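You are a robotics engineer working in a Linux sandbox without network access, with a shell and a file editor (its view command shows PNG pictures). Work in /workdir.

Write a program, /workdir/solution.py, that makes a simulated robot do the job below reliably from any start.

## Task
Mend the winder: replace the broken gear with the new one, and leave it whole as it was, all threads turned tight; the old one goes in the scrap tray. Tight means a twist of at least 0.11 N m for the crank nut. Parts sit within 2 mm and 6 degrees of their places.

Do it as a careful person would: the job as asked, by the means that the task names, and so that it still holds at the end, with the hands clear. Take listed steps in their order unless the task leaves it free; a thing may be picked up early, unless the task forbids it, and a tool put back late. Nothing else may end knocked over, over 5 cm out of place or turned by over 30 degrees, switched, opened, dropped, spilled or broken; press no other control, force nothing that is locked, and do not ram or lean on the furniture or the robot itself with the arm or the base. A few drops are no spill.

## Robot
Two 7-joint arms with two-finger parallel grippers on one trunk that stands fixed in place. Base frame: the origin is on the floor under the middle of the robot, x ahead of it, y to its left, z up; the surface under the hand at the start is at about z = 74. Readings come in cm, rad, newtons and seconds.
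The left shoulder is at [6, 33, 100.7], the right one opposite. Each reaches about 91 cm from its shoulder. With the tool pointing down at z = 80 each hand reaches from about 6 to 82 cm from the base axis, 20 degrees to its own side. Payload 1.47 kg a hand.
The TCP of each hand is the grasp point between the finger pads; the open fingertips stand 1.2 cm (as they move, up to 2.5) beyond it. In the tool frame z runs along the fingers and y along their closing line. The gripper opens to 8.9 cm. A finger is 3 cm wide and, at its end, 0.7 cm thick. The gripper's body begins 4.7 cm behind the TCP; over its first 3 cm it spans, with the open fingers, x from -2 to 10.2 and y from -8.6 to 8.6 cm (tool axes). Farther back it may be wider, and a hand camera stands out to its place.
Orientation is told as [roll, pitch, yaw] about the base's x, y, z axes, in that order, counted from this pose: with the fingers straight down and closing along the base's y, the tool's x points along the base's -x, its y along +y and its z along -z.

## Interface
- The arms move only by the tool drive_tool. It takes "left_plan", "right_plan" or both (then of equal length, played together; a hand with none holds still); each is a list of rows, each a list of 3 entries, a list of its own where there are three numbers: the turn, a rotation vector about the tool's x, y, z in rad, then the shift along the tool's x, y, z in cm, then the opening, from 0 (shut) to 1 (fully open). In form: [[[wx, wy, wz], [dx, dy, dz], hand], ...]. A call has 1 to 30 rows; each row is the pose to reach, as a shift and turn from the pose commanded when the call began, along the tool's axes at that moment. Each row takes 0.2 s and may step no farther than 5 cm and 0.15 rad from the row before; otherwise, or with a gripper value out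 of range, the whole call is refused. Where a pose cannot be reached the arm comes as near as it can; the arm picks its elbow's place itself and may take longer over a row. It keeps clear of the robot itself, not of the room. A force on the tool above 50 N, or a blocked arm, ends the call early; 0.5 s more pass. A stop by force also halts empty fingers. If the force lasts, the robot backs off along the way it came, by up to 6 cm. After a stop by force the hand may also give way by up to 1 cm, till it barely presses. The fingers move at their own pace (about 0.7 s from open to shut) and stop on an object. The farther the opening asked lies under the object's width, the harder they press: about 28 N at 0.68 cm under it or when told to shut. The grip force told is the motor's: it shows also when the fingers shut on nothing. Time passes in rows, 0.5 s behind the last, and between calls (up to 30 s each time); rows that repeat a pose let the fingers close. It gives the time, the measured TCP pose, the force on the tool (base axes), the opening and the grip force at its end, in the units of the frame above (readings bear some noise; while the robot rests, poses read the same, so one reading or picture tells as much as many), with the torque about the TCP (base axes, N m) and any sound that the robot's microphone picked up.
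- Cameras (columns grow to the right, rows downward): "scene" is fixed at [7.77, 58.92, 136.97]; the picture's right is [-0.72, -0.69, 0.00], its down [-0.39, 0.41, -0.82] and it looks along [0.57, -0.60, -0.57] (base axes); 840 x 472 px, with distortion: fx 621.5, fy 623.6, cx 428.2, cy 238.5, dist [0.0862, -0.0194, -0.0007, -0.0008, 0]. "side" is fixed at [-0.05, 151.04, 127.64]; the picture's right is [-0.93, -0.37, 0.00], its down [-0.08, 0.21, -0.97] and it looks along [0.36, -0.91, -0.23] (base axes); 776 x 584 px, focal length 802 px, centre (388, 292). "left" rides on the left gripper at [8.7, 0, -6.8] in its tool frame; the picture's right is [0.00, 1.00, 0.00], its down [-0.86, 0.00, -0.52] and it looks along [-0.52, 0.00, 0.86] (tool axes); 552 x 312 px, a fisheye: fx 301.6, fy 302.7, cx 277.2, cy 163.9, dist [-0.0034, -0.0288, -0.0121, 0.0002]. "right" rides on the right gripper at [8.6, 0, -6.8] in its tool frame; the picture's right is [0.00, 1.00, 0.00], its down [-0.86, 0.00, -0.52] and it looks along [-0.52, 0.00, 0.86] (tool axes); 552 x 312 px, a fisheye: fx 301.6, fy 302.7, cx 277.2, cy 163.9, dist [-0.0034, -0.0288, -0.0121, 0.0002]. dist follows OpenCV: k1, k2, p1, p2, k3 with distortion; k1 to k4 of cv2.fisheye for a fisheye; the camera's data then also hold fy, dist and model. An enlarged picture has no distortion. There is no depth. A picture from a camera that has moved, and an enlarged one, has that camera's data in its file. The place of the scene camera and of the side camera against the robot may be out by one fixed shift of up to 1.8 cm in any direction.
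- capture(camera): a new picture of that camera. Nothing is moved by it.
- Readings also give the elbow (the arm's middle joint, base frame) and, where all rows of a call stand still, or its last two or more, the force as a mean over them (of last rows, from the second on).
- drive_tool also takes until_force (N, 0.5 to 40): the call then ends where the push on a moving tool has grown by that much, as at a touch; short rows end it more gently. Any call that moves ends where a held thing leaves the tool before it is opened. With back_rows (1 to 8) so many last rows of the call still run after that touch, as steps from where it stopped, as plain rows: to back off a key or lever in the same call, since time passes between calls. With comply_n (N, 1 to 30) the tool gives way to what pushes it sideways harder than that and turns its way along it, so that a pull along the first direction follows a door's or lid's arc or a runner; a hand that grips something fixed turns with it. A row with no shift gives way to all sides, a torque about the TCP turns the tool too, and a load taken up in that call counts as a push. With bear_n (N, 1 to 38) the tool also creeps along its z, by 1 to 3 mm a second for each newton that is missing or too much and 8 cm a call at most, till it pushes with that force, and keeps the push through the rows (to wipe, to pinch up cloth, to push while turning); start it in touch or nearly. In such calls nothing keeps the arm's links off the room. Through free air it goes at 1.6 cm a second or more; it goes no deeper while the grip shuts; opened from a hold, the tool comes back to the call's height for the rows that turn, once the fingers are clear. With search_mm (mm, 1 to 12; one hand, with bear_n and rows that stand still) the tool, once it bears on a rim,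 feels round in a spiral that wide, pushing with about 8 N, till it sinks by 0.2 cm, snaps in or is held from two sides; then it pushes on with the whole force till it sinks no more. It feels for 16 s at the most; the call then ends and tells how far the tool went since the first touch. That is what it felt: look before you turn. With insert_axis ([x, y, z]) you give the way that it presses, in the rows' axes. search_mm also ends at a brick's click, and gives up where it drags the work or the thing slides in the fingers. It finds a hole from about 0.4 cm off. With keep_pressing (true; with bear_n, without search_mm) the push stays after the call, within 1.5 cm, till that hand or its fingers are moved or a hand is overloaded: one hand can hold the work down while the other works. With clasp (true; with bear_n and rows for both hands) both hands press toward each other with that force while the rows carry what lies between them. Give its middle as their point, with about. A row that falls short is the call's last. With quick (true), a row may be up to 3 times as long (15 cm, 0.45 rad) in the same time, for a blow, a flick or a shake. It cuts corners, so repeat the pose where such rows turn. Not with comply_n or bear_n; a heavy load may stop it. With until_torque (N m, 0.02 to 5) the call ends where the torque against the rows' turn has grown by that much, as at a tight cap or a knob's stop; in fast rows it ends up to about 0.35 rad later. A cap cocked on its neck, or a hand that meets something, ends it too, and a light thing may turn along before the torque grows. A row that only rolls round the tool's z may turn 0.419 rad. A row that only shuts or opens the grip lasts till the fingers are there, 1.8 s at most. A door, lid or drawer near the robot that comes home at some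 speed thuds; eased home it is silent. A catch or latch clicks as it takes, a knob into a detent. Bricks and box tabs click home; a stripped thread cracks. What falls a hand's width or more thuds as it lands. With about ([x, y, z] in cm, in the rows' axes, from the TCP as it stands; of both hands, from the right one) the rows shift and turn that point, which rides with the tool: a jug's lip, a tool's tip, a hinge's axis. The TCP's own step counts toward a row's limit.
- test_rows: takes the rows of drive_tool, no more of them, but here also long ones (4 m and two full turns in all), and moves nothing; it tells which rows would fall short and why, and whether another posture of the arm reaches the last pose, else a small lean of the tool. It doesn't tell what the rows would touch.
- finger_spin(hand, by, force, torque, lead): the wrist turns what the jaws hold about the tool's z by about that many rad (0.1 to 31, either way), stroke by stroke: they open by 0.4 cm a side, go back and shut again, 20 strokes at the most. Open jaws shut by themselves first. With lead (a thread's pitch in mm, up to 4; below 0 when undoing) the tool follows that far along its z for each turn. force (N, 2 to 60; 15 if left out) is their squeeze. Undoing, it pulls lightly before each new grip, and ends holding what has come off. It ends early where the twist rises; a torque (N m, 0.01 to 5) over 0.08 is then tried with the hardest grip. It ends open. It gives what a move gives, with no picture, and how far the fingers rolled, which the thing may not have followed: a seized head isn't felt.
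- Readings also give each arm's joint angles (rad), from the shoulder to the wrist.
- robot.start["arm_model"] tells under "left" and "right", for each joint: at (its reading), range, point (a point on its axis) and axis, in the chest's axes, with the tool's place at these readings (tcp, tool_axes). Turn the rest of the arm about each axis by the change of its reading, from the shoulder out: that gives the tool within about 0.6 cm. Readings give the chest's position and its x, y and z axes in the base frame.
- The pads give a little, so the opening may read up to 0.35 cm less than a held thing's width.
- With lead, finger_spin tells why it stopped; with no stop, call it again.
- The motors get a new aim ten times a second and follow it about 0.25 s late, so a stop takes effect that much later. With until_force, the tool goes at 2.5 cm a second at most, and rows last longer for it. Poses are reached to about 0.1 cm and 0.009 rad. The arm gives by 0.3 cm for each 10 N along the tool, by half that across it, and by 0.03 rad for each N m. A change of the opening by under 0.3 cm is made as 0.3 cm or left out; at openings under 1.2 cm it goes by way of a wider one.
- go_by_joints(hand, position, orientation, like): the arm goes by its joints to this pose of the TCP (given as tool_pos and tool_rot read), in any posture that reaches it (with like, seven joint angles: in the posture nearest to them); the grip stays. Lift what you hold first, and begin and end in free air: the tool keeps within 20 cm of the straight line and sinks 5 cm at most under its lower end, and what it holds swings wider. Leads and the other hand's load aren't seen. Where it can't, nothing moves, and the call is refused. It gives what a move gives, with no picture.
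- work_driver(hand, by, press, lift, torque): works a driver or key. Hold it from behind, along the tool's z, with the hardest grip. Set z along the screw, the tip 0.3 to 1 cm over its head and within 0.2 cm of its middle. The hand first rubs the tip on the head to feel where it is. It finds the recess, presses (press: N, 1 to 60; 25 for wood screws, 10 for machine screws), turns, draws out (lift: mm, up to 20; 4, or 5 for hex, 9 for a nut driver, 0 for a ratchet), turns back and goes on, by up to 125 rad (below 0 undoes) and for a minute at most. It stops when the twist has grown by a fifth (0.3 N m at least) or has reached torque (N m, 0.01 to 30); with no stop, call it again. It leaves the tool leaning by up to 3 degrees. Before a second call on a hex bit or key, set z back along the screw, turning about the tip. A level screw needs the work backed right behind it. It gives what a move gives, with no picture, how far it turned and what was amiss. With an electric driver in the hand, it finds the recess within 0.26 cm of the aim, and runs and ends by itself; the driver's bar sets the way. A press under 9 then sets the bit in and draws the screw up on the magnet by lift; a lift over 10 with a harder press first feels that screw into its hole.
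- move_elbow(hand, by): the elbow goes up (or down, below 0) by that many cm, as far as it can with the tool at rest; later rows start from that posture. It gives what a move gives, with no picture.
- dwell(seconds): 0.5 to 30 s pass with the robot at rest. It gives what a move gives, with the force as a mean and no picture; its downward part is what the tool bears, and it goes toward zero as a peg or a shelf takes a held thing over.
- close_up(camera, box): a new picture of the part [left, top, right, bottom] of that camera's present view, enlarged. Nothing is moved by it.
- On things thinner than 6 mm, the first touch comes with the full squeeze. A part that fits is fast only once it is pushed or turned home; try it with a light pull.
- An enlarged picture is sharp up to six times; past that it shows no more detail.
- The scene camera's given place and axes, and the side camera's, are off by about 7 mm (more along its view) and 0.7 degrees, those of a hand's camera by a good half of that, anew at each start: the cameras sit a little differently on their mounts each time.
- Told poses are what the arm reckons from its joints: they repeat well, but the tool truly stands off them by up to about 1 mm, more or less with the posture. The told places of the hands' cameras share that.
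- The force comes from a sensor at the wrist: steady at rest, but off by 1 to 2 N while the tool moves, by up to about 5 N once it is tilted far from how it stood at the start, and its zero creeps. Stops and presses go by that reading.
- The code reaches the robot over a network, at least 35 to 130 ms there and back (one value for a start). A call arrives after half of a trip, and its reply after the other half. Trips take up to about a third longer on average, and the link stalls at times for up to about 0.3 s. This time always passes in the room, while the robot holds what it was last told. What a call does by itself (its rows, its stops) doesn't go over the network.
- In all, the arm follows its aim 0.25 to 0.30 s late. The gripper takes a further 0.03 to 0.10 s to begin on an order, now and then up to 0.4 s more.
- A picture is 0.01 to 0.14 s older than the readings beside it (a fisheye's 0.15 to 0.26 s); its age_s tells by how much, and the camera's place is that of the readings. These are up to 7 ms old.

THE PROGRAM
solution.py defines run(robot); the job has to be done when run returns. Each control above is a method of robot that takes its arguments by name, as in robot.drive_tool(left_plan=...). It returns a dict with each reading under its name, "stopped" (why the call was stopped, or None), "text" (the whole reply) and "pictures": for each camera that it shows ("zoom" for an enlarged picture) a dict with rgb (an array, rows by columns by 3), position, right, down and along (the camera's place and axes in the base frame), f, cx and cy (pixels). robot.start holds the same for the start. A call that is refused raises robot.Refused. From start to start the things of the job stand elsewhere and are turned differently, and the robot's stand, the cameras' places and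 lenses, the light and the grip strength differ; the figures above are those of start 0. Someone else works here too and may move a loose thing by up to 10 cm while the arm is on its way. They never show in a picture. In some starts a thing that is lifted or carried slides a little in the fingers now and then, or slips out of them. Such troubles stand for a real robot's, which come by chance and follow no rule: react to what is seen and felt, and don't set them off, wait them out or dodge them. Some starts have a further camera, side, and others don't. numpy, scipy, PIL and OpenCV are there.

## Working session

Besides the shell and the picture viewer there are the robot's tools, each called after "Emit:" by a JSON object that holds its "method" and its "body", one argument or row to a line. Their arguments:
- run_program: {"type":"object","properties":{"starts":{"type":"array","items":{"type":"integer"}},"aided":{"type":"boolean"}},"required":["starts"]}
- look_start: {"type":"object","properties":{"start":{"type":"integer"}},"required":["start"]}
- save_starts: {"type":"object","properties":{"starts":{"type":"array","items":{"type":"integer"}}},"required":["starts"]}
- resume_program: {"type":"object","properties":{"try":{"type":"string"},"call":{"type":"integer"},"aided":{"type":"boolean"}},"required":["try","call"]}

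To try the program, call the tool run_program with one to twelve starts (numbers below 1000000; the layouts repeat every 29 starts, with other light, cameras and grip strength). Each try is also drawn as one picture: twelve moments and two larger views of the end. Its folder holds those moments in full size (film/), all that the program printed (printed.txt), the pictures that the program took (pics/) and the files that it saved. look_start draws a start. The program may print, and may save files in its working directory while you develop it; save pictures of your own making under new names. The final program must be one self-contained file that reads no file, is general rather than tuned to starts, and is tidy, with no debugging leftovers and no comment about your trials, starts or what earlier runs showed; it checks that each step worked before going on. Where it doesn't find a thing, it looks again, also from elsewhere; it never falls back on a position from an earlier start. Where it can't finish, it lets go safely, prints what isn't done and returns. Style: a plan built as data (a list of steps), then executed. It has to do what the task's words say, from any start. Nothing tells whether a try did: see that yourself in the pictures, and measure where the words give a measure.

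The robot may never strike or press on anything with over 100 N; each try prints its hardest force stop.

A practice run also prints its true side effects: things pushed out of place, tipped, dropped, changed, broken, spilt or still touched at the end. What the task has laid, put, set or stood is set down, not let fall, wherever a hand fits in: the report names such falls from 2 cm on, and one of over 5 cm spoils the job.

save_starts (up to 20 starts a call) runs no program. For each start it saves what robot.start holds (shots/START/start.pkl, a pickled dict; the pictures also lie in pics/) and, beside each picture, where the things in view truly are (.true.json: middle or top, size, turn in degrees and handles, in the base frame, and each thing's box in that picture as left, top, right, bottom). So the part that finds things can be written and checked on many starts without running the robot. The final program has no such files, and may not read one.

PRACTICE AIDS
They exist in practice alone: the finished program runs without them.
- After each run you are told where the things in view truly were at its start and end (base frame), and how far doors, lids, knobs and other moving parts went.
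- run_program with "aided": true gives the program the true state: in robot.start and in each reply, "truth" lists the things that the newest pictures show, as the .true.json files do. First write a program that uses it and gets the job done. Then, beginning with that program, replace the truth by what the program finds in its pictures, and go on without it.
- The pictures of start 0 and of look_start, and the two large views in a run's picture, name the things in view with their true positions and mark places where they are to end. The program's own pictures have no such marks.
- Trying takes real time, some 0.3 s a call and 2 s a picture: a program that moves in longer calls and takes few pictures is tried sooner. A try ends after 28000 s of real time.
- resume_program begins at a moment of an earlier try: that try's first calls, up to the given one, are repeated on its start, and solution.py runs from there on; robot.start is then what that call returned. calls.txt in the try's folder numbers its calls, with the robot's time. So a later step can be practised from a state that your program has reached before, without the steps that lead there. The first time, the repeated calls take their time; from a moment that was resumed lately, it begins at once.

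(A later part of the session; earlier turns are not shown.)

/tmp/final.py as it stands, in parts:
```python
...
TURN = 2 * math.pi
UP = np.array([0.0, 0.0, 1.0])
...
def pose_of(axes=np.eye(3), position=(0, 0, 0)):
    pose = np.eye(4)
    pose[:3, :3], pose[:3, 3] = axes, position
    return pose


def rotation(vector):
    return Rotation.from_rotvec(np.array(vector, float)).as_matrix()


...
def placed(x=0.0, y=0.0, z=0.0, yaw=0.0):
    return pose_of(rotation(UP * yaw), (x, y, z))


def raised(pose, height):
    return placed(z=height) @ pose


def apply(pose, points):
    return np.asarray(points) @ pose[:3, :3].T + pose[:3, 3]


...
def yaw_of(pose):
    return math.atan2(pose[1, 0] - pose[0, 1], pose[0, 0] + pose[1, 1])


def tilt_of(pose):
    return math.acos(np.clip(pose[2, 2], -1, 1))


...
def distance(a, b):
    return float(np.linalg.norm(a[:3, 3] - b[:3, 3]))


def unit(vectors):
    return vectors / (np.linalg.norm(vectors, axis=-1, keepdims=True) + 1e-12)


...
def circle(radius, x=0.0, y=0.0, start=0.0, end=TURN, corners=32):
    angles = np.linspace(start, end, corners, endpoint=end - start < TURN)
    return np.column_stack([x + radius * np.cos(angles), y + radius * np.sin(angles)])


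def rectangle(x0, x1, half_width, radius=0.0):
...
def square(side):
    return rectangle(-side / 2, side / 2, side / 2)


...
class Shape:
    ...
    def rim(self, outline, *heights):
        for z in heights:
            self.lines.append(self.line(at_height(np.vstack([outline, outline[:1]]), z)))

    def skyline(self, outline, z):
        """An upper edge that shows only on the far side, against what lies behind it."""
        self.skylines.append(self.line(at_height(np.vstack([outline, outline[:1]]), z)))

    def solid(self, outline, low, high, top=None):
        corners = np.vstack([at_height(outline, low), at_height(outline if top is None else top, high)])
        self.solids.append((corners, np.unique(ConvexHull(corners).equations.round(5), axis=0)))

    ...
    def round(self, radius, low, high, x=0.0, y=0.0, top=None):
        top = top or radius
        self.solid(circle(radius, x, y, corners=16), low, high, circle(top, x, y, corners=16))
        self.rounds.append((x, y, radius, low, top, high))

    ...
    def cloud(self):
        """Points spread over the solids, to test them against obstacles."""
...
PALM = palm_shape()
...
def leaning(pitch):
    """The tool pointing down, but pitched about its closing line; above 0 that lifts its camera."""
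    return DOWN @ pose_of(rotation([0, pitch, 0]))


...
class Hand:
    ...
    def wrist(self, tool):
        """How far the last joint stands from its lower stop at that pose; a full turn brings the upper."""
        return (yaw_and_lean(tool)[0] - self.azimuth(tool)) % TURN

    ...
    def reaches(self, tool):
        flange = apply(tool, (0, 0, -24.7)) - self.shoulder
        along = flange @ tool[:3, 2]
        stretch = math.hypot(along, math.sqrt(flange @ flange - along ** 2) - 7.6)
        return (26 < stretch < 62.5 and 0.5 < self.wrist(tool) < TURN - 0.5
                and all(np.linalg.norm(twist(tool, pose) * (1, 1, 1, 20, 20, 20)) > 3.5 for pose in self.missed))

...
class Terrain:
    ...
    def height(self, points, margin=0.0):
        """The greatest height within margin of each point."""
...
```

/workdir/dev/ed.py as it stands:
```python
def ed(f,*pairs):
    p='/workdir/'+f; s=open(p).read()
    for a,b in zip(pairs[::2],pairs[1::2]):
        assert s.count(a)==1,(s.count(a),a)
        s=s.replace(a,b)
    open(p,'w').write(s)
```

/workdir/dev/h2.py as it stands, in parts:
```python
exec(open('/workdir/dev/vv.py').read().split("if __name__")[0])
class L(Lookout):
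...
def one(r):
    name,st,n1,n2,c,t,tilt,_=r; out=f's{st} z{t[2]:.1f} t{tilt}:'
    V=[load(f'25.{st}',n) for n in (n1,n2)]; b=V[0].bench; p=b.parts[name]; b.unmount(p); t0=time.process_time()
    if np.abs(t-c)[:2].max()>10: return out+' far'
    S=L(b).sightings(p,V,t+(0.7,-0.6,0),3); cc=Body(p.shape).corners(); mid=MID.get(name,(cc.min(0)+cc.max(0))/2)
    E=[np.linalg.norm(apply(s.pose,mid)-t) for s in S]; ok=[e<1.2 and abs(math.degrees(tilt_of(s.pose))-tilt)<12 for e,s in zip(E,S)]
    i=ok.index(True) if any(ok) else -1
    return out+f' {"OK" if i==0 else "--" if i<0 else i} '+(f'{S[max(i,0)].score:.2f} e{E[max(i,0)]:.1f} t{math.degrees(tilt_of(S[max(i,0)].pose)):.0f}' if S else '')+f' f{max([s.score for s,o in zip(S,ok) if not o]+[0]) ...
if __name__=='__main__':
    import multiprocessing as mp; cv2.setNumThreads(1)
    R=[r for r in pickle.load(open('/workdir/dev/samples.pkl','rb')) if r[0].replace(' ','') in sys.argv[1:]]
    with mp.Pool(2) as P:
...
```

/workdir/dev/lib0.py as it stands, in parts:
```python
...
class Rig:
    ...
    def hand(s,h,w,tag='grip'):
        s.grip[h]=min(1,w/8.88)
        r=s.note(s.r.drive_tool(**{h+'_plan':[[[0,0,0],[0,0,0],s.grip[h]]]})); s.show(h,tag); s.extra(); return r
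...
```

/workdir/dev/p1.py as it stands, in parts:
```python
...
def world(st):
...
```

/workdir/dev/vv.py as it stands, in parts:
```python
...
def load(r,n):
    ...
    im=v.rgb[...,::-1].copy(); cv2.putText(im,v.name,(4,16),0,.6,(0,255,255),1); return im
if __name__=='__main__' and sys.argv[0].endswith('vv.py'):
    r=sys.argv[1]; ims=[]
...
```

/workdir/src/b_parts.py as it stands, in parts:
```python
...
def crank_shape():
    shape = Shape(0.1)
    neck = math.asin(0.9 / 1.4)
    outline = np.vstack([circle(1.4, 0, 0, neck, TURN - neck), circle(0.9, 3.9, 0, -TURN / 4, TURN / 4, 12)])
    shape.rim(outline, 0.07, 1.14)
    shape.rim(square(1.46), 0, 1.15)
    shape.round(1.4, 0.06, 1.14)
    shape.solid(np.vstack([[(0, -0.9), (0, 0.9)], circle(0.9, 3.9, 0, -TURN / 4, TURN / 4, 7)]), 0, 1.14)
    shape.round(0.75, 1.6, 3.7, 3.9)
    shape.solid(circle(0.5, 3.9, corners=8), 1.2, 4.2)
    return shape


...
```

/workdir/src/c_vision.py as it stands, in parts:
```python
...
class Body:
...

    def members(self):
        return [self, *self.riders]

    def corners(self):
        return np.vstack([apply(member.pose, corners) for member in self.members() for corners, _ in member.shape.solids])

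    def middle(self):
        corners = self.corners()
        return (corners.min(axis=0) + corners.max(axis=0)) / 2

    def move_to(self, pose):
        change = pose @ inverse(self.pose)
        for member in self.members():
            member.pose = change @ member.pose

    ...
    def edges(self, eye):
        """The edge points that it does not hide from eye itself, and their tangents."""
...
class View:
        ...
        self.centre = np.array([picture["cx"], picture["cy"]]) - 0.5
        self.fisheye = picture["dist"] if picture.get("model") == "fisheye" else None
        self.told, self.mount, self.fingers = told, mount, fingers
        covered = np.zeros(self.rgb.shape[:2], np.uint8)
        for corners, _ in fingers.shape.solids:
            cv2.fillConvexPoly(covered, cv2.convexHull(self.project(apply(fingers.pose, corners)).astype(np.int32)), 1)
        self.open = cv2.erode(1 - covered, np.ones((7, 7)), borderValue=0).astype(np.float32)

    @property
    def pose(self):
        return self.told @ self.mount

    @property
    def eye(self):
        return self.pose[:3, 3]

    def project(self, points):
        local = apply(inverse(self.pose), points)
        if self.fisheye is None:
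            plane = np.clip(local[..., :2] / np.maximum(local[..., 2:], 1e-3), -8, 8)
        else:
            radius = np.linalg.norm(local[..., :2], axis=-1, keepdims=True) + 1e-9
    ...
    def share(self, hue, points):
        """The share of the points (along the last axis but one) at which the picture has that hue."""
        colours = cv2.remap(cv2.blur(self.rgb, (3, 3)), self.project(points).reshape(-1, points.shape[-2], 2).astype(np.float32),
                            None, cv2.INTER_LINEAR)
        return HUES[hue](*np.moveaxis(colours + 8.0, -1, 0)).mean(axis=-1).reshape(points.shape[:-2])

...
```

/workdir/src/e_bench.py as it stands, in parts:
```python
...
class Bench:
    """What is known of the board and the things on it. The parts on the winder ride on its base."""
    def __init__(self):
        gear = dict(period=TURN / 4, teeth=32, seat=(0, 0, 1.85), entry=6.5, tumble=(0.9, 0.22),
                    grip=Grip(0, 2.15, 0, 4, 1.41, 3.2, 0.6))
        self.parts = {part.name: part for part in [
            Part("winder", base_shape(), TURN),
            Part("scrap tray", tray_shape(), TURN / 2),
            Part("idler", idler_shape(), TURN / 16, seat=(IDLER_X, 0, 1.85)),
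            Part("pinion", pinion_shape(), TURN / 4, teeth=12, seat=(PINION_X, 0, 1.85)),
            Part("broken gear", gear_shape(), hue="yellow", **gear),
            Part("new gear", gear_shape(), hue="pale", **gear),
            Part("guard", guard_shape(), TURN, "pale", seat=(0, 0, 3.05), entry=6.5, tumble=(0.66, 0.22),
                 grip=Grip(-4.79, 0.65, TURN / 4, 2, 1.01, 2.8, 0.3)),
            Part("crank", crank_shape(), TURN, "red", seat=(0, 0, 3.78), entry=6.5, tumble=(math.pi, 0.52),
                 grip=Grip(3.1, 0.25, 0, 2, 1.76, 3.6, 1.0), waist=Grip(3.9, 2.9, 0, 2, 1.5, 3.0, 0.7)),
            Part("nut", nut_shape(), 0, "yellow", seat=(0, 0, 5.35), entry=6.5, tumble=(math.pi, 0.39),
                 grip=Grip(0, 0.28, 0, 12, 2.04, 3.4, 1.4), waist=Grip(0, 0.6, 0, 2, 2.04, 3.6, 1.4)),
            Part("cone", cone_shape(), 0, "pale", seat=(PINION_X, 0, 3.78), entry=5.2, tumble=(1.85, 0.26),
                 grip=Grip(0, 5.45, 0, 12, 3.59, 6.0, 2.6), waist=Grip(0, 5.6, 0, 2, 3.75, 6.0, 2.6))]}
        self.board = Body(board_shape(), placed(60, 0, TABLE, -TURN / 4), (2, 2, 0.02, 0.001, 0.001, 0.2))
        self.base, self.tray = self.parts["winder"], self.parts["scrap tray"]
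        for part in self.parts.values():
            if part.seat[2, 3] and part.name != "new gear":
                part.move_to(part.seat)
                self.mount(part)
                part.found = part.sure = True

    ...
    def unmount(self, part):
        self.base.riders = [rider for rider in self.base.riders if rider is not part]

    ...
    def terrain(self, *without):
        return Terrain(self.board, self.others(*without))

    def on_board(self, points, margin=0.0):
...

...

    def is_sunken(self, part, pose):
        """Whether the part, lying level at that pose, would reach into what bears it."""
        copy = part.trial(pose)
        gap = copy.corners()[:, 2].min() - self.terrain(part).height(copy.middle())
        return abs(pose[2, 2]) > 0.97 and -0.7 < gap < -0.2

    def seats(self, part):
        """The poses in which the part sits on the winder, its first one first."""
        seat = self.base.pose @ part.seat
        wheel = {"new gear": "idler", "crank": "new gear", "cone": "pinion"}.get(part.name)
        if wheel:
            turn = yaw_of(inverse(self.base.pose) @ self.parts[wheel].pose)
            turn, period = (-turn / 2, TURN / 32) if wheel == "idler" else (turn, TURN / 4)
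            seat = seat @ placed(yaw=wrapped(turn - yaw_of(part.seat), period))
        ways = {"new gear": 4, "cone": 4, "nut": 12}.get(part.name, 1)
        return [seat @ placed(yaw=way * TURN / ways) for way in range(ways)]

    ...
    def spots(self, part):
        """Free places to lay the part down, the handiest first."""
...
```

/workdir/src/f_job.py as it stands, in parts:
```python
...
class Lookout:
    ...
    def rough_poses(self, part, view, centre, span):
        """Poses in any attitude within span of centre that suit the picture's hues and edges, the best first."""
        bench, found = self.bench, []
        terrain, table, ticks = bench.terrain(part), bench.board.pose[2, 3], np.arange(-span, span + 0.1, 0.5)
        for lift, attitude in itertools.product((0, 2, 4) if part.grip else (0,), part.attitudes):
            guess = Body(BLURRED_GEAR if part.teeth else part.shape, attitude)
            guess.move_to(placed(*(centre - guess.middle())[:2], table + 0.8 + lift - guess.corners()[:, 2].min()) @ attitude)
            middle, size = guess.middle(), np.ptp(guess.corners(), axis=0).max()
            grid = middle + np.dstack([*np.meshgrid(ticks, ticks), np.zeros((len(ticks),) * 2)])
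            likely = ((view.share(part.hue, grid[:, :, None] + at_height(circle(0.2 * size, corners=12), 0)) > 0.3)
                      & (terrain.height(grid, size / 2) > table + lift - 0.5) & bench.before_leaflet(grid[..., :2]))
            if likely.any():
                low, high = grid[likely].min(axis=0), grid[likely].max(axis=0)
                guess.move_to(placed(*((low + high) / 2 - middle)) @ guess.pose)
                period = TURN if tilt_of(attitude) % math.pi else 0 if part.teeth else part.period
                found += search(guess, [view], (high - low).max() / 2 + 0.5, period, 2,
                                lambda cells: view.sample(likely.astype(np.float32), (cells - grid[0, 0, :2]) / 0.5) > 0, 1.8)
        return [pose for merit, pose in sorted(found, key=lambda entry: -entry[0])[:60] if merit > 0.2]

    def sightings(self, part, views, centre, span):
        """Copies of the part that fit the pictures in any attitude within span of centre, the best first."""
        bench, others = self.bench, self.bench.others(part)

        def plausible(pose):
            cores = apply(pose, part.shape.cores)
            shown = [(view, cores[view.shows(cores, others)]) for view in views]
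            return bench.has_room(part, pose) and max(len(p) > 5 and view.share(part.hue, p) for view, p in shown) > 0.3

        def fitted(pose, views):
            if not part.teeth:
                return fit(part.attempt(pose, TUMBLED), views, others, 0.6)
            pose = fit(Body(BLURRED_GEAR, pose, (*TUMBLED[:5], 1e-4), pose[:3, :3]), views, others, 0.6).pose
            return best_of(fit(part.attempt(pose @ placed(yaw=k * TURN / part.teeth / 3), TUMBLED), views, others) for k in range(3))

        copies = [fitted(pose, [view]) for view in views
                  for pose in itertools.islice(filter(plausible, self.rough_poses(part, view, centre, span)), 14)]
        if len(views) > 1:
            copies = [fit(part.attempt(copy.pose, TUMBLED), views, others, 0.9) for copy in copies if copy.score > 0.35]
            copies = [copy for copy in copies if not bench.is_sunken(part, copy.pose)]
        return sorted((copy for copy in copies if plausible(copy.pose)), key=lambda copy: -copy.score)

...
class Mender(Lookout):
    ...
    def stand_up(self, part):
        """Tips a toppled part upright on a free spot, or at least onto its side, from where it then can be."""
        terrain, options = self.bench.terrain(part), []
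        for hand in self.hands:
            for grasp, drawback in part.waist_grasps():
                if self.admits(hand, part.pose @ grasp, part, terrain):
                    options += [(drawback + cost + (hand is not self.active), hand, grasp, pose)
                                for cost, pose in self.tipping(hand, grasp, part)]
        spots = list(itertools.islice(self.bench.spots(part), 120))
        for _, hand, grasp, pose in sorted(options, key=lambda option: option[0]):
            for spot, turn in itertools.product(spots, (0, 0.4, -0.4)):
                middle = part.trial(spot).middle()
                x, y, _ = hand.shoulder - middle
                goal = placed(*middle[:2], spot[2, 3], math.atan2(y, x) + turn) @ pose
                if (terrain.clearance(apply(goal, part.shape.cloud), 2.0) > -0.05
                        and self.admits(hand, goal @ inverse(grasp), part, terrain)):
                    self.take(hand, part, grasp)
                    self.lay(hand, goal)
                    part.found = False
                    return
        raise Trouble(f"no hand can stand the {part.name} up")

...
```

View /tmp/a.png

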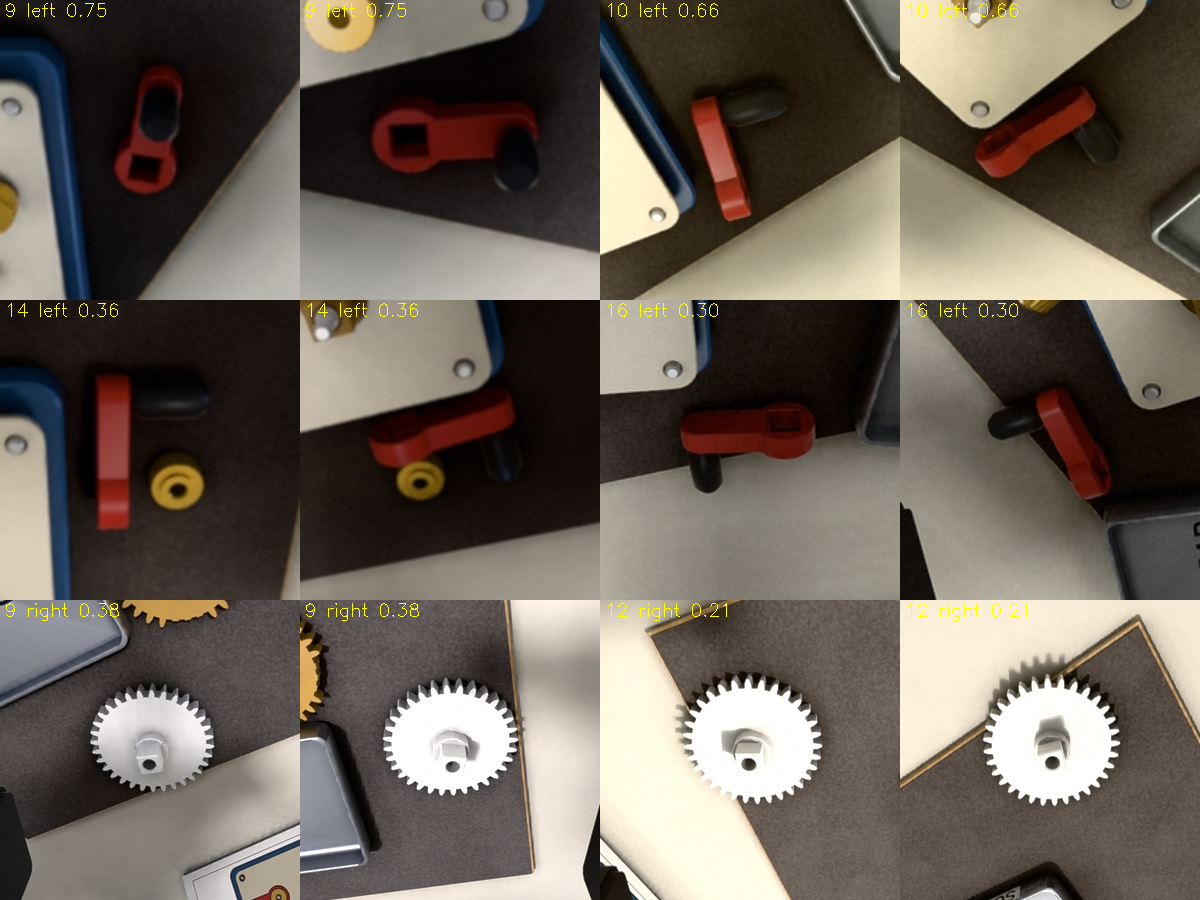

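```bash
cd /workdir; cat > /tmp/h3.py <<'E'
exec(open("/workdir/dev/vv.py").read().split("if __name__")[0])
class L(Lookout):
    def __init__(s,b): s.bench=b
R=pickle.load(open('/workdir/dev/samples.pkl','rb')); ims=[]
Bench.is_sunken=lambda *a: False
for r in R:
    name,st,n1,n2,c,t,tilt,_=r
    if (name,st) in [('crank',10),('crank',14),('crank',16),('new gear',9),('new gear',12),('crank',9)]:
        V=[load(f'25.{st}',n) for n in (n1,n2)]; b=V[0].bench; p=b.parts[name]; b.unmount(p)
        S=L(b).sightings(p,V,t+(0.7,-0.6,0),3)
        print(name,st,t,b.board.pose[2,3],[(round(s.score,2),round(math.degrees(tilt_of(s.pose))),round(math.degrees(yaw_of(s.pose))),(s.middle()-t).round(1).tolist(),round(s.corners()[:,2].min(),2)) for s in S[:1 if tilt==0 else 7]])
        if tilt:
          for s in S[:1]+[min(S,key=lambda s:np.linalg.norm(s.middle()-t))]:
            for v in V:
                q=v.project(t[None])[0].astype(int); w=90; k=340/2/w
                im=cv2.copyMakeBorder(v.rgb[...,::-1].copy(),w,w,w,w,0)[q[1]:q[1]+2*w,q[0]:q[0]+2*w].copy(); im=cv2.resize((255*(im/255)**.6).astype(np.uint8),(340,340),interpolation=cv2.INTER_CUBIC)
                for u in (v.project(s.edges(v.eye)[0])-q+w+.5)*k: cv2.circle(im,tuple(u.astype(int).tolist()),1,(0,255,0),-1)
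                ims.append(im)
cv2.imwrite('/tmp/a.png',np.vstack([np.hstack(ims[i:i+4]) for i in range(0,len(ims),4)]))
E
python /tmp/h3.py
```

```text
crank 9 [50.6  2.2 76.9] 74.10708196621567 [(np.float64(0.8), 2, -78, [-0.2, -0.0, -0.1], np.float64(74.66))]
crank 10 [55.7  9.1 75.9] 73.97677469651143 [(np.float64(0.59), 124, 114, [-1.6, 0.9, 2.4], np.float64(76.38)), (np.float64(0.54), 97, -1, [1.4, -0.5, 1.4], np.float64(75.4)), (np.float64(0.52), 97, -1, [1.7, -0.6, 1.2], np.float64(75.23)), (np.float64(0.5), 97, 102, [1.0, -0.2, 1.6], np.float64(74.73)), (np.float64(0.5), 97, -33, [1.4, -0.4, 1.5], np.float64(75.8)), (np.float64(0.49), 97, -71, [1.1, -0.2, 0.8], np.float64(74.0)), (np.float64(0.49), 99, -36, [1.5, 0.8, 1.5], np.float64(75.63))]
crank 14 [53.5 15.8 75.9] 74.14235487937256 [(np.float64(0.52), 87, -68, [0.1, -1.1, 2.7], np.float64(76.68)), (np.float64(0.52), 87, -68, [0.1, -1.1, 2.7], np.float64(76.68)), (np.float64(0.52), 87, -63, [0.0, 0.3, 0.9], np.float64(74.74)), (np.float64(0.52), 87, -102, [0.0, -1.3, 2.2], np.float64(76.55)), (np.float64(0.52), 87, -102, [0.0, -1.3, 2.2], np.float64(76.55)), (np.float64(0.51), 87, -102, [0.0, -1.3, 2.2], np.float64(76.55)), (np.float64(0.49), 87, -49, [0.1, -1.9, 3.2], np.float64(76.58))]
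crank 16 [47.4 20.8 75.9] 74.09910364838771 [(np.float64(0.63), 89, 71, [2.9, -0.2, 0.4], np.float64(74.82)), (np.float64(0.6), 91, 84, [0.5, -0.0, 0.4], np.float64(74.89)), (np.float64(0.6), 91, 84, [0.5, -0.0, 0.4], np.float64(74.89)), (np.float64(0.6), 91, 83, [0.6, -0.0, 0.4], np.float64(74.89)), (np.float64(0.53), 77, 78, [0.3, 0.0, 0.1], np.float64(74.5)), (np.float64(0.5), 90, 96, [0.4, 0.1, 0.5], np.float64(74.75)), (np.float64(0.47), 68, 88, [1.2, -0.2, 0.2], np.float64(74.44))]
new gear 9 [ 63.7 -13.7  76.4] 74.10708196621567 [(np.float64(0.64), 1, 56, [0.0, 0.0, -0.1], np.float64(74.63))]
new gear 12 [ 63.9 -24.6  76.4] 74.16695020083519 [(np.float64(0.61), 0, 8, [-0.0, 0.0, -0.0], np.float64(74.74))]
```

View /tmp/a.png

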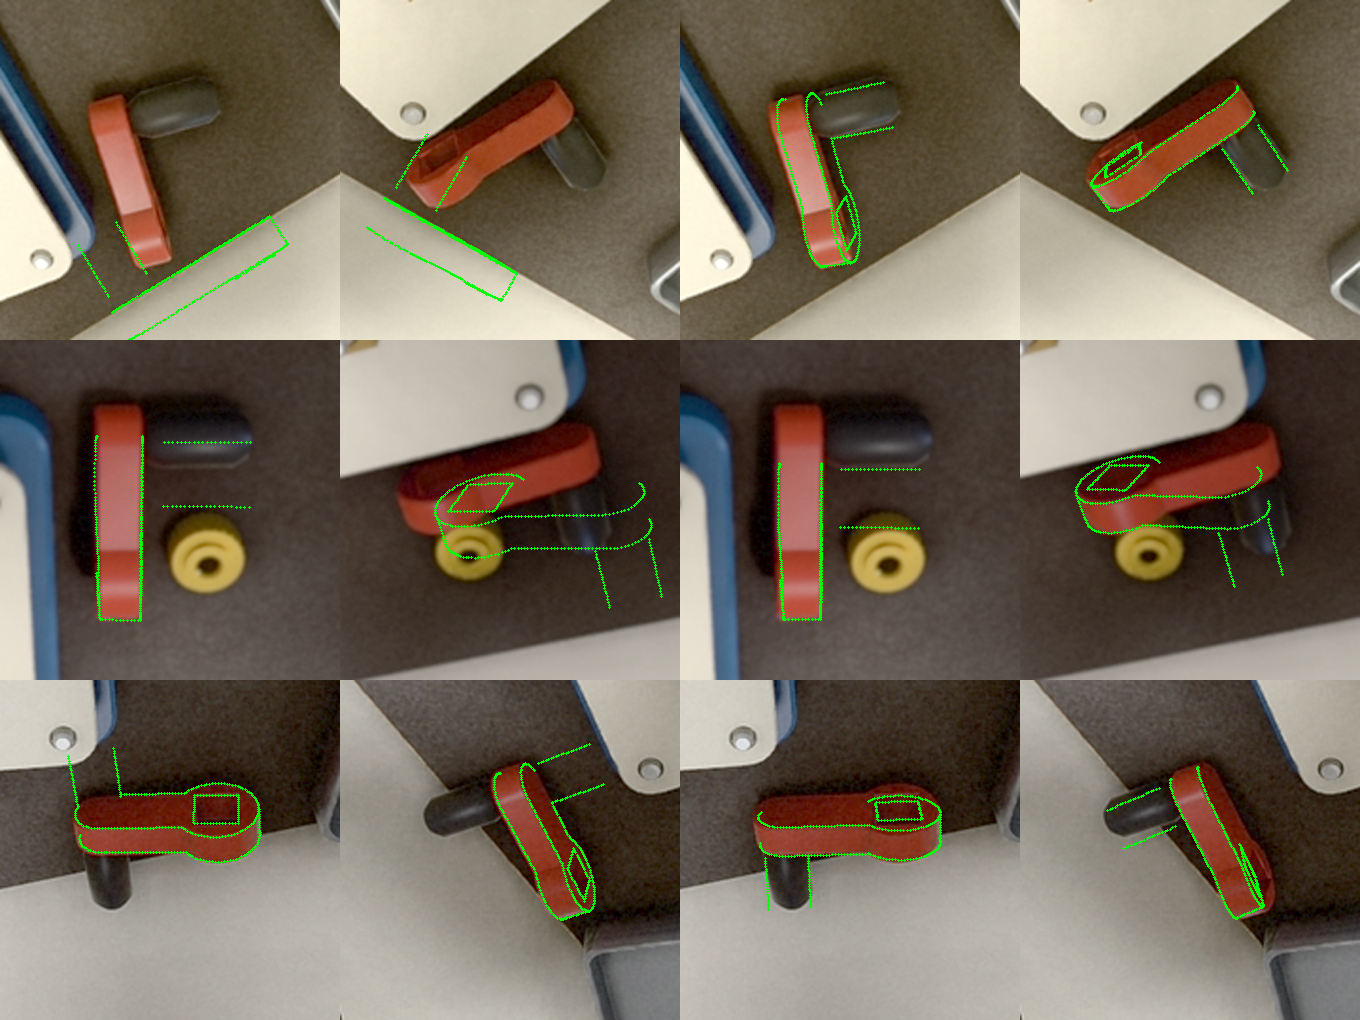

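```bash
cd /workdir; cat > /tmp/e.py <<'E'
exec(open('/workdir/dev/ed.py').read())
ed('src/b_parts.py',
'''    shape.rim(square(1.46), 0, 1.15)
    shape.round(1.4, 0.06, 1.14)
    shape.solid(np.vstack([[(0, -0.9), (0, 0.9)], circle(0.9, 3.9, 0, -TURN / 4, TURN / 4, 7)]), 0, 1.14)
    shape.round(0.75, 1.6, 3.7, 3.9)
    shape.solid(circle(0.5, 3.9, corners=8), 1.2, 4.2)
''','''    shape.rim(square(1.46), 0.05, 1.15)
    shape.round(1.4, 0.06, 1.14)
    shape.round(0.9, 0.06, 1.14, 3.9)
    shape.solid(rectangle(0, 3.9, 0.9), 0.06, 1.14)
    shape.round(0.75, 1.6, 3.7, 3.9)
    shape.round(0.75, 3.7, 4.2, 3.9, top=0.45)
    shape.skyline(circle(0.45, 3.9), 4.2)
''')
ed('src/f_job.py','''            copies = [copy for copy in copies if not bench.is_sunken(part, copy.pose)]
''','',
'''max(len(p) > 5 and view.share(part.hue, p) for view, p in shown) > 0.3''','''min([view.share(part.hue, p) for view, p in shown if len(p) > 5] or [0]) > 0.3''',
'''        return [pose for merit, pose in sorted(found, key=lambda entry: -entry[0])[:60] if merit > 0.2]''',
'''        seat = raised(bench.base.pose @ part.seat, 0.3)
        if part.grip and np.abs(seat[:2, 3] - centre[:2]).max() < span + 4:
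            found.append((1, placed(*seat[:3, 3], yaw_of(part.pose))))
        return [pose for merit, pose in sorted(found, key=lambda entry: -entry[0])[:60] if merit > 0.2]''')
s=open('/workdir/src/e_bench.py').read()
a,b=s.index('    def is_sunken'),s.index('    def seats(')
open('/workdir/src/e_bench.py','w').write(s[:a]+s[b:])
E
python /tmp/e.py; OMP_NUM_THREADS=1 timeout 570 python dev/h2.py nut crank
```

```text
crank s9 z76.9 t0: OK 0.74 e0.1 t2 f0.39 33s
crank s10 z75.9 t92: OK 0.60 e0.1 t95 f0.53 34s
crank s11 z76.9 t0: OK 0.80 e0.2 t0 f0.53 15s
crank s12 z76.9 t0: OK 0.76 e0.2 t0 f0.36 14s
crank s13 z76.9 t0: OK 0.78 e0.1 t0 f0.44 28s
crank s14 z75.9 t92: OK 0.53 e0.2 t90 f0.49 28s
crank s15 z81.2 t26: OK 0.72 e0.2 t26 f0.33 33s
crank s16 z75.9 t92: OK 0.67 e0.2 t91 f0.46 31s
crank s17 z81.2 t11: OK 0.58 e0.1 t13 f0.38 34s
crank s18 z76.9 t0: OK 0.81 e0.1 t0 f0.50 32s
nut s9 z79.0 t0: OK 0.70 e0.1 t2 f0.45 5s
nut s10 z75.5 t0: OK 0.76 e0.1 t1 f0.53 5s
nut s11 z75.5 t180: OK 0.72 e0.2 t178 f0.70 5s
nut s12 z75.5 t180: OK 0.69 e0.3 t179 f0.68 6s
nut s13 z79.0 t180: 1 0.58 e0.1 t178 f0.60 6s
nut s14 z81.5 t0: OK 0.73 e0.1 t3 f0.00 3s
nut s15 z79.0 t0: OK 0.72 e0.2 t1 f0.53 7s
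nut s16 z75.8 t90: OK 0.68 e0.1 t93 f0.39 5s
nut s17 z81.5 t0: OK 0.77 e0.1 t0 f0.00 2s
nut s18 z75.5 t0: OK 0.79 e0.1 t3 f0.53 5s
```

```bash
cd /workdir; cat > /tmp/e.py <<'E'
exec(open('/workdir/dev/ed.py').read())
ed('src/f_job.py','''if plausible(copy.pose)), key=lambda copy: -copy.score)''','''if plausible(copy.pose)), key=lambda copy: -copy.evidence)''')
ed('src/c_vision.py','''    def members(self):''','''    @property
    def evidence(self):
        """How many more of its edge points were found than chance would give."""
        return self.seen * (self.score - 0.3)

    def members(self):''')
ed('dev/h2.py',"f' f{max([s.score for s,o in zip(S,ok) if not o]+[0]):.2f}","f' ev {S[max(i,0)].evidence if S else 0:.0f} f{max([s.evidence for s,o in zip(S,ok) if not o]+[0]):.0f}")
E
python /tmp/e.py; OMP_NUM_THREADS=1 timeout 570 python dev/h2.py nut crank cone guard newgear | awk '{printf "%s | ", $0; if (NR%2==0) print ""}'
```

```text
cone s9 z75.9 t94: far | cone s10 z83.3 t0: OK 0.73 e0.1 t0 ev 269 f0 9s | 
cone s11 z78.7 t0: OK 0.77 e0.3 t0 ev 307 f0 5s | cone s12 z83.0 t0: OK 0.62 e0.2 t0 ev 204 f0 9s | 
cone s13 z76.7 t106: OK 0.59 e0.2 t105 ev 200 f0 5s | cone s14 z83.3 t0: OK 0.60 e0.2 t0 ev 183 f15 9s | 
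cone s15 z76.7 t106: far | cone s16 z79.5 t0: OK 0.68 e0.2 t0 ev 244 f0 8s | 
cone s17 z79.1 t18: OK 0.70 e0.1 t18 ev 250 f0 8s | cone s18 z79.5 t0: OK 0.77 e0.2 t0 ev 308 f46 8s | 
crank s9 z76.9 t0: OK 0.74 e0.1 t2 ev 328 f60 36s | crank s10 z75.9 t92: OK 0.60 e0.1 t95 ev 220 f169 36s | 
crank s11 z76.9 t0: OK 0.80 e0.2 t0 ev 355 f151 17s | crank s12 z76.9 t0: OK 0.76 e0.2 t0 ev 338 f44 16s | 
crank s13 z76.9 t0: OK 0.78 e0.1 t0 ev 346 f103 36s | crank s14 z75.9 t92: OK 0.53 e0.2 t90 ev 174 f142 35s | 
crank s15 z81.2 t26: OK 0.72 e0.2 t26 ev 312 f11 33s | crank s16 z75.9 t92: OK 0.67 e0.2 t91 ev 265 f120 32s | 
crank s17 z81.2 t11: OK 0.58 e0.1 t13 ev 163 f46 32s | crank s18 z76.9 t0: OK 0.81 e0.1 t0 ev 368 f135 30s | 
guard s9 z75.7 t0: OK 0.69 e0.2 t1 ev 344 f83 28s | guard s11 z78.8 t0: OK 0.88 e0.2 t0 ev 503 f78 28s | 
guard s13 z75.7 t0: OK 0.73 e0.1 t1 ev 403 f35 27s | guard s15 z77.6 t25: OK 0.80 e0.3 t25 ev 410 f0 25s | 
guard s16 z78.5 t35: OK 0.75 e0.1 t35 ev 394 f0 26s | guard s17 z75.7 t0: OK 0.63 e0.2 t1 ev 278 f26 27s | 
guard s18 z78.9 t23: OK 0.86 e0.1 t22 ev 444 f34 24s | new ge s9 z76.4 t0: OK 0.64 e0.1 t1 ev 379 f0 6s | 
new ge s10 z76.1 t6: OK 0.63 e0.1 t6 ev 371 f0 7s | new ge s11 z77.5 t16: OK 0.61 e0.1 t16 ev 322 f0 6s | 
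new ge s12 z76.4 t0: OK 0.61 e0.0 t0 ev 344 f0 5s | new ge s13 z76.4 t0: OK 0.70 e0.1 t0 ev 444 f0 6s | 
new ge s14 z76.4 t0: OK 0.50 e0.1 t1 ev 214 f0 8s | new ge s15 z77.3 t12: OK 0.63 e0.0 t12 ev 365 f0 9s | 
new ge s16 z77.0 t8: OK 0.70 e0.1 t8 ev 446 f0 6s | new ge s17 z77.4 t14: OK 0.71 e0.0 t14 ev 455 f0 7s | 
new ge s18 z76.4 t0: OK 0.65 e0.1 t1 ev 392 f0 7s | nut s9 z79.0 t0: OK 0.70 e0.1 t2 ev 170 f81 5s | 
nut s10 z75.5 t0: OK 0.76 e0.1 t1 ev 217 f134 5s | nut s11 z75.5 t180: OK 0.72 e0.2 t178 ev 243 f186 5s | 
nut s12 z75.5 t180: OK 0.69 e0.3 t179 ev 227 f178 6s | nut s13 z79.0 t180: OK 0.58 e0.1 t178 ev 156 f141 6s | 
nut s14 z81.5 t0: OK 0.73 e0.1 t3 ev 200 f0 3s | nut s15 z79.0 t0: OK 0.72 e0.2 t1 ev 196 f120 6s | 
nut s16 z75.8 t90: OK 0.68 e0.1 t93 ev 205 f51 5s | nut s17 z81.5 t0: OK 0.77 e0.1 t0 ev 219 f0 2s | 
nut s18 z75.5 t0: OK 0.79 e0.1 t3 ev 231 f138 5s | 
```

```bash
cd /workdir; cat dev/p1.py | cut -c1-220
```

```text
exec(open('/workdir/dev/vv.py').read().split("if __name__")[0])
import types
def world(st):
    s=pickle.load(open(f'/workdir/shots/{st}/start.pkl','rb')); m=Mender(types.SimpleNamespace(start=s)); b=m.bench
    T={}
    for f in glob.glob(f'/workdir/shots/{st}/pics/*.true.json'):
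        j=json.load(open(f))
        for t in (j if isinstance(j,list) else j.get('things') or j.get('truth')):
            if 'centre' in t: T[t['name']]=t
    P=lambda n,z:placed(*T[n]['centre'][:2],z,math.radians(T[n]['yaw']))
    b.board.pose=P('winder parts board',74); 
    if b.board.pose[0,1]<0: b.board.pose=b.board.pose@placed(yaw=math.pi)
    b.base.move_to(P('winder base',74.8)@placed(4.9)); b.tray.move_to(P('scrap tray',74.8)); b.parts['new gear'].move_to(P('new gear',74.8))
    for p in b.parts.values(): p.found=True
    m.active=m.hands[0]
    return m
if __name__=='__main__' and sys.argv[0].endswith('p1.py'):
  for st in range(29):
    m=world(st); b=m.bench; out=f'{st:2} '; t0=time.time()
    def lay(hand,goal,*l):
        global out
        p=hand.held; d=np.linalg.norm((p.trial(goal).middle()-p.middle())[:2]); p.move_to(goal); hand.held=None; out+=f'{p.name} {hand.name[0]}{"B" if goal[2,3]>74.5 else "T"}{d:.0f} '
    m.lay=lay
    try:
        for n in ('cone','nut','crank','guard'):
            p=b.parts[n]; h,g,_=m.choose_grasp(p,[]); h.aim=p.pose@g; m.active=h; h.held=p; h.grasp=inverse(g); b.unmount(p); m.park(h)
        p=b.parts['broken gear']; h,g,goal=m.choose_grasp(p,[placed(*b.tray.pose[:3,3]+.4*UP,yaw_of(p.pose)+k*TURN/8) for k in range(8)]); b.unmount(p); out+=f'| scrap {h.name[0]}{"" if goal is not None else " RELAY"} |'
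        for n in ('new gear','guard','crank','nut','cone'):
            p=b.parts[n]; S=b.seats(p); h,g,goal=m.choose_grasp(p,S); m.active=h
            out+=f' {n[:5]} {h.name[0]}{np.degrees(tilt_of(g@DOWN)):.0f}'+(' RELAY' if goal is None else '' if goal is S[0] else '*')
            p.move_to(S[0] if goal is None else goal); b.mount(p)
    except Trouble as e: out+=str(e)
    print(out,f'{time.time()-t0:.0f}s')
```

```bash
cd /workdir; cat > dev/p2.py <<'E'
exec(compile(open('/workdir/dev/p1.py').read().split("\nif __name__")[0],'p1','exec'))
rng=np.random.default_rng(1)
def one(k):
    rng=np.random.default_rng(k); st=k%29; name,tilt=[('cone',1.85),('nut',math.pi),('nut',math.pi/2),('crank',1.6)][k%4]
    m=world(st); b=m.bench; p=b.parts[name]; b.unmount(p); t0=time.time(); out=[f'{st} {name}']
    if name!='cone':
        c=b.parts['cone']; b.unmount(c); c.move_to(next(b.spots(c)))
    terr=b.terrain(p)
    while True:
        pose=placed(*(b.base.middle()[:2]+rng.uniform(-16,16,2)),0,rng.uniform(0,TURN))@pose_of(rotation([tilt,0,0]))
        if name=='crank': pose=pose@placed(yaw=-0.12)
        pts=apply(pose,p.shape.cloud); h=terr.height(pts,0.3)
        if h.max()<74.9 and h.max()-h.min()<0.1: p.move_to(raised(pose,h.max()-pts[:,2].min())); break
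    out.append(f'gap {min(r for r in np.arange(0,12,.4) if r>11 or terr.height(pts,r).max()>75):.1f}')
    def take(hand,part,grasp): hand.held,hand.grasp=part,inverse(grasp); hand.aim=part.pose@grasp; m.active=hand; out.append(f'{hand.name[0]} pick {math.degrees(math.asin(hand.aim[2,0])):.0f}')
    def lay(hand,goal):
        tool=goal@inverse(hand.grasp); f=apply(goal,p.shape.cloud)[:,2].min(); g=74.8 if b.on_board(goal[:3,3]) else 74
        out.append(f'lay {math.degrees(math.asin(tool[2,0])):.0f} t{math.degrees(tilt_of(goal)):.0f} drop{f-g:.1f} d{distance(goal,p.pose):.0f};')
        t=tilt_of(goal); ax=unit(np.cross(goal[:3,2],UP)); new=pose_of(rotation(ax*(t-(0 if t<.5 else 1.85 if name=='cone' else math.pi/2)))@goal[:3,:3],goal[:3,3])
        p.move_to(raised(new,g-apply(new,p.shape.cloud)[:,2].min())); hand.held=None
    m.take,m.lay=take,lay
    try:
        for _ in range(4):
            if p.toppled: m.stand_up(p); p.found=True
    except Trouble as e: out.append(str(e))
    return ' '.join(out)+(' FAIL' if p.toppled else '')+f' {time.time()-t0:.0f}s'
import multiprocessing as mp; cv2.setNumThreads(1)
with mp.Pool(2) as P:
    for o in P.imap(one,range(int(sys.argv[1]),int(sys.argv[2]))):
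        if len(sys.argv)<4 or 'FAIL' in o: print(o,flush=True)
E
OMP_NUM_THREADS=1 timeout 570 python dev/p2.py 0 28
```

```text
0 cone gap 5.6 l pick -17 lay -6 t117 drop0.0 d42; r pick 63 lay -29 t14 drop0.0 d28; 20s
1 nut gap 3.2 no hand can stand the nut up FAIL 4s
2 nut gap 2.0 l pick 63 lay -29 t2 drop0.7 d20; 3s
3 crank gap 5.2 no hand can stand the crank up FAIL 20s
4 cone gap 8.4 l pick 63 lay -29 t14 drop0.0 d27; 2s
5 nut gap 2.4 no hand can stand the nut up FAIL 5s
6 nut gap 4.8 l pick 63 lay -29 t2 drop0.7 d15; 3s
7 crank gap 4.0 no hand can stand the crank up FAIL 2s
8 cone gap 3.2 no hand can stand the cone up FAIL 5s
9 nut gap 2.0 no hand can stand the nut up FAIL 2s
10 nut gap 4.0 no hand can stand the nut up FAIL 10s
11 crank gap 0.8 no hand can stand the crank up FAIL 1s
12 cone gap 1.6 r pick 63 lay -29 t14 drop0.0 d27; 2s
13 nut gap 4.4 no hand can stand the nut up FAIL 1s
14 nut gap 2.8 no hand can stand the nut up FAIL 1s
15 crank gap 1.2 no hand can stand the crank up FAIL 3s
16 cone gap 1.2 no hand can stand the cone up FAIL 8s
17 nut gap 5.6 no hand can stand the nut up FAIL 3s
18 nut gap 5.2 no hand can stand the nut up FAIL 25s
19 crank gap 2.4 no hand can stand the crank up FAIL 6s
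20 cone gap 2.0 no hand can stand the cone up FAIL 35s
21 nut gap 1.6 no hand can stand the nut up FAIL 2s
22 nut gap 4.0 no hand can stand the nut up FAIL 2s
23 crank gap 1.6 no hand can stand the crank up FAIL 18s
24 cone gap 0.8 no hand can stand the cone up FAIL 23s
25 nut gap 3.2 no hand can stand the nut up FAIL 20s
26 nut gap 1.6 l pick 63 lay -29 t2 drop0.7 d20; 2smultiprocessing.pool.RemoteTraceback: 
"""
Traceback (most recent call last):
  File "/workdir/dev/p2.py", line 5, in one
    m=world(st); b=m.bench; p=b.parts[name]; b.unmount(p); t0=time.time(); out=[f'{st} {name}']
  File "p1", line 11, in world
    if name=='crank': pose=pose@placed(yaw=-0.12)
             ^^^^^^^^^^^^^^^^^^^^^^^^^^
  File "p1", line 10, in <lambda>
    pose=placed(*(b.base.middle()[:2]+rng.uniform(-16,16,2)),0,rng.uniform(0,TURN))@pose_of(rotation([tilt,0,0]))
                     ^^^^
KeyError: 'winder parts board'
"""

The above exception was the direct cause of the following exception:

Traceback (most recent call last):
  File "/workdir/dev/p2.py", line 29, in <module>
    for o in P.imap(one,range(int(sys.argv[1]),int(sys.argv[2]))):
             ~~~~~~^^^^^^^^^^^^^^^^^^^^^^^^^^^^^^^^^^^^^^^^^^^^^^
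KeyError: 'winder parts board'
```

```bash
cd /workdir; cat > /tmp/p.py <<'E'
exec(compile(open('/workdir/dev/p1.py').read().split("\nif __name__")[0],'p1','exec'))
m=world(1); h=m.hands[0]; t=m.bench.terrain()
for lean in (0.6,0.9,1.1,1.3):
    tool=placed(55,5,76.5,math.atan2(28,-49))@leaning(lean)@placed(z=-2.5)
    fl=apply(tool,(0,0,-24.7))-h.shoulder; al=fl@tool[:3,2]
    print(lean,h.reaches(tool),h.wrist(tool),math.hypot(al,math.sqrt(fl@fl-al**2)-7.6),apply(tool,PALM.cloud)[:,2].min(),tool[:3,2])
print(PALM.cloud.min(0),PALM.cloud.max(0))
E
python /tmp/p.py
```

```text
0.6 True 3.1414679565076686 35.33581130472636 81.2002029858806 [ 0.49 -0.28 -0.83]
0.9 True 3.1414438253463524 33.176872249652156 79.25227257036832 [ 0.68 -0.39 -0.62]
1.1 True 3.141428117846513 34.272075926916294 77.11624731826443 [ 0.77 -0.44 -0.45]
1.3 True 3.1414155845573344 33.66956799490779 74.89247621759343 [ 0.84 -0.48 -0.27]
[ -5.   -8.6 -28. ] [11.5  8.6 -4.7]
```

```bash
cd /workdir; sed -i 's/and self.admits(hand, goal @ inverse(grasp), part, terrain)):/and self.admits(hand, goal @ grasp, part, terrain)):/' src/f_job.py; sed -i 's/st=k%29;/st=k%27;/' dev/p2.py; OMP_NUM_THREADS=1 timeout 570 python dev/p2.py 0 28
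```

```text
0 cone gap 5.6 l pick -29 lay 74 t3 drop0.0 d7; 1s
1 nut gap 3.2 l pick -17 lay 69 t94 drop0.5 d1; l pick -29 lay -29 t90 drop0.0 d21; l pick -6 lay -6 t90 drop0.0 d28; r pick -6 lay 69 t16 drop0.8 d24; 4s
2 nut gap 2.0 l pick -17 lay 69 t4 drop0.5 d32; 2s
3 crank gap 5.2 r pick -17 lay 74 t0 drop0.0 d20; 2s
4 cone gap 8.4 l pick -29 lay 74 t3 drop0.0 d27; 1s
5 nut gap 2.4 l pick -6 lay 74 t100 drop0.1 d29; l pick 6 lay 6 t90 drop0.0 d23; l pick 6 lay 6 t90 drop0.0 d0; l pick 6 lay 6 t90 drop0.0 d0; FAIL 4s
6 nut gap 4.8 l pick -17 lay 69 t4 drop0.4 d17; 1s
7 crank gap 4.0 no hand can stand the crank up FAIL 2s
8 cone gap 3.2 l pick -29 lay 74 t3 drop0.0 d13; 1s
9 nut gap 2.0 l pick -6 lay 74 t100 drop0.7 d20; l pick -17 lay 69 t4 drop0.4 d3; 2s
10 nut gap 4.0 l pick 6 lay 6 t90 drop0.0 d20; l pick 6 lay 6 t90 drop0.0 d0; l pick 6 lay 6 t90 drop0.0 d0; l pick 6 lay 6 t90 drop0.0 d0; FAIL 3s
11 crank gap 0.8 no hand can stand the crank up FAIL 2s
12 cone gap 1.6 r pick -29 lay 74 t3 drop0.0 d29; 1s
13 nut gap 4.4 no hand can stand the nut up FAIL 1s
14 nut gap 2.8 no hand can stand the nut up FAIL 1s
15 crank gap 1.2 l pick -6 lay 74 t11 drop0.0 d3; 2s
16 cone gap 1.2 l pick 17 lay 17 t106 drop0.0 d2; l pick 6 lay 6 t106 drop0.0 d0; l pick 6 lay 6 t106 drop0.0 d0; l pick 6 lay 6 t106 drop0.0 d0; FAIL 3s
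17 nut gap 5.6 l pick -17 lay 69 t94 drop0.5 d9; l pick -6 lay 74 t10 drop0.6 d1; 2s
18 nut gap 5.2 l pick -17 lay 63 t10 drop0.8 d27; 1s
19 crank gap 2.4 l pick -17 lay 74 t0 drop0.0 d3; 2s
20 cone gap 2.0 l pick -29 lay 74 t3 drop0.0 d7; 1s
21 nut gap 1.6 l pick -6 lay 74 t100 drop0.1 d24; l pick -6 lay 74 t10 drop0.6 d1; 2s
22 nut gap 4.0 l pick 63 lay 63 t90 drop0.0 d40; l pick -17 lay 69 t4 drop0.4 d1; 2s
23 crank gap 1.6 l pick -29 lay 63 t0 drop0.0 d16; 2s
24 cone gap 0.8 l pick -29 lay 74 t3 drop0.0 d36; 1s
25 nut gap 3.2 l pick -17 lay 69 t94 drop0.5 d16; l pick -6 lay 69 t16 drop0.4 d1; 3s
26 nut gap 1.6 l pick 63 lay -23 t4 drop0.5 d25; 1s
0 crank gap 2.8 l pick 6 lay 6 t92 drop0.8 d27; no hand can stand the crank up FAIL 3s
```

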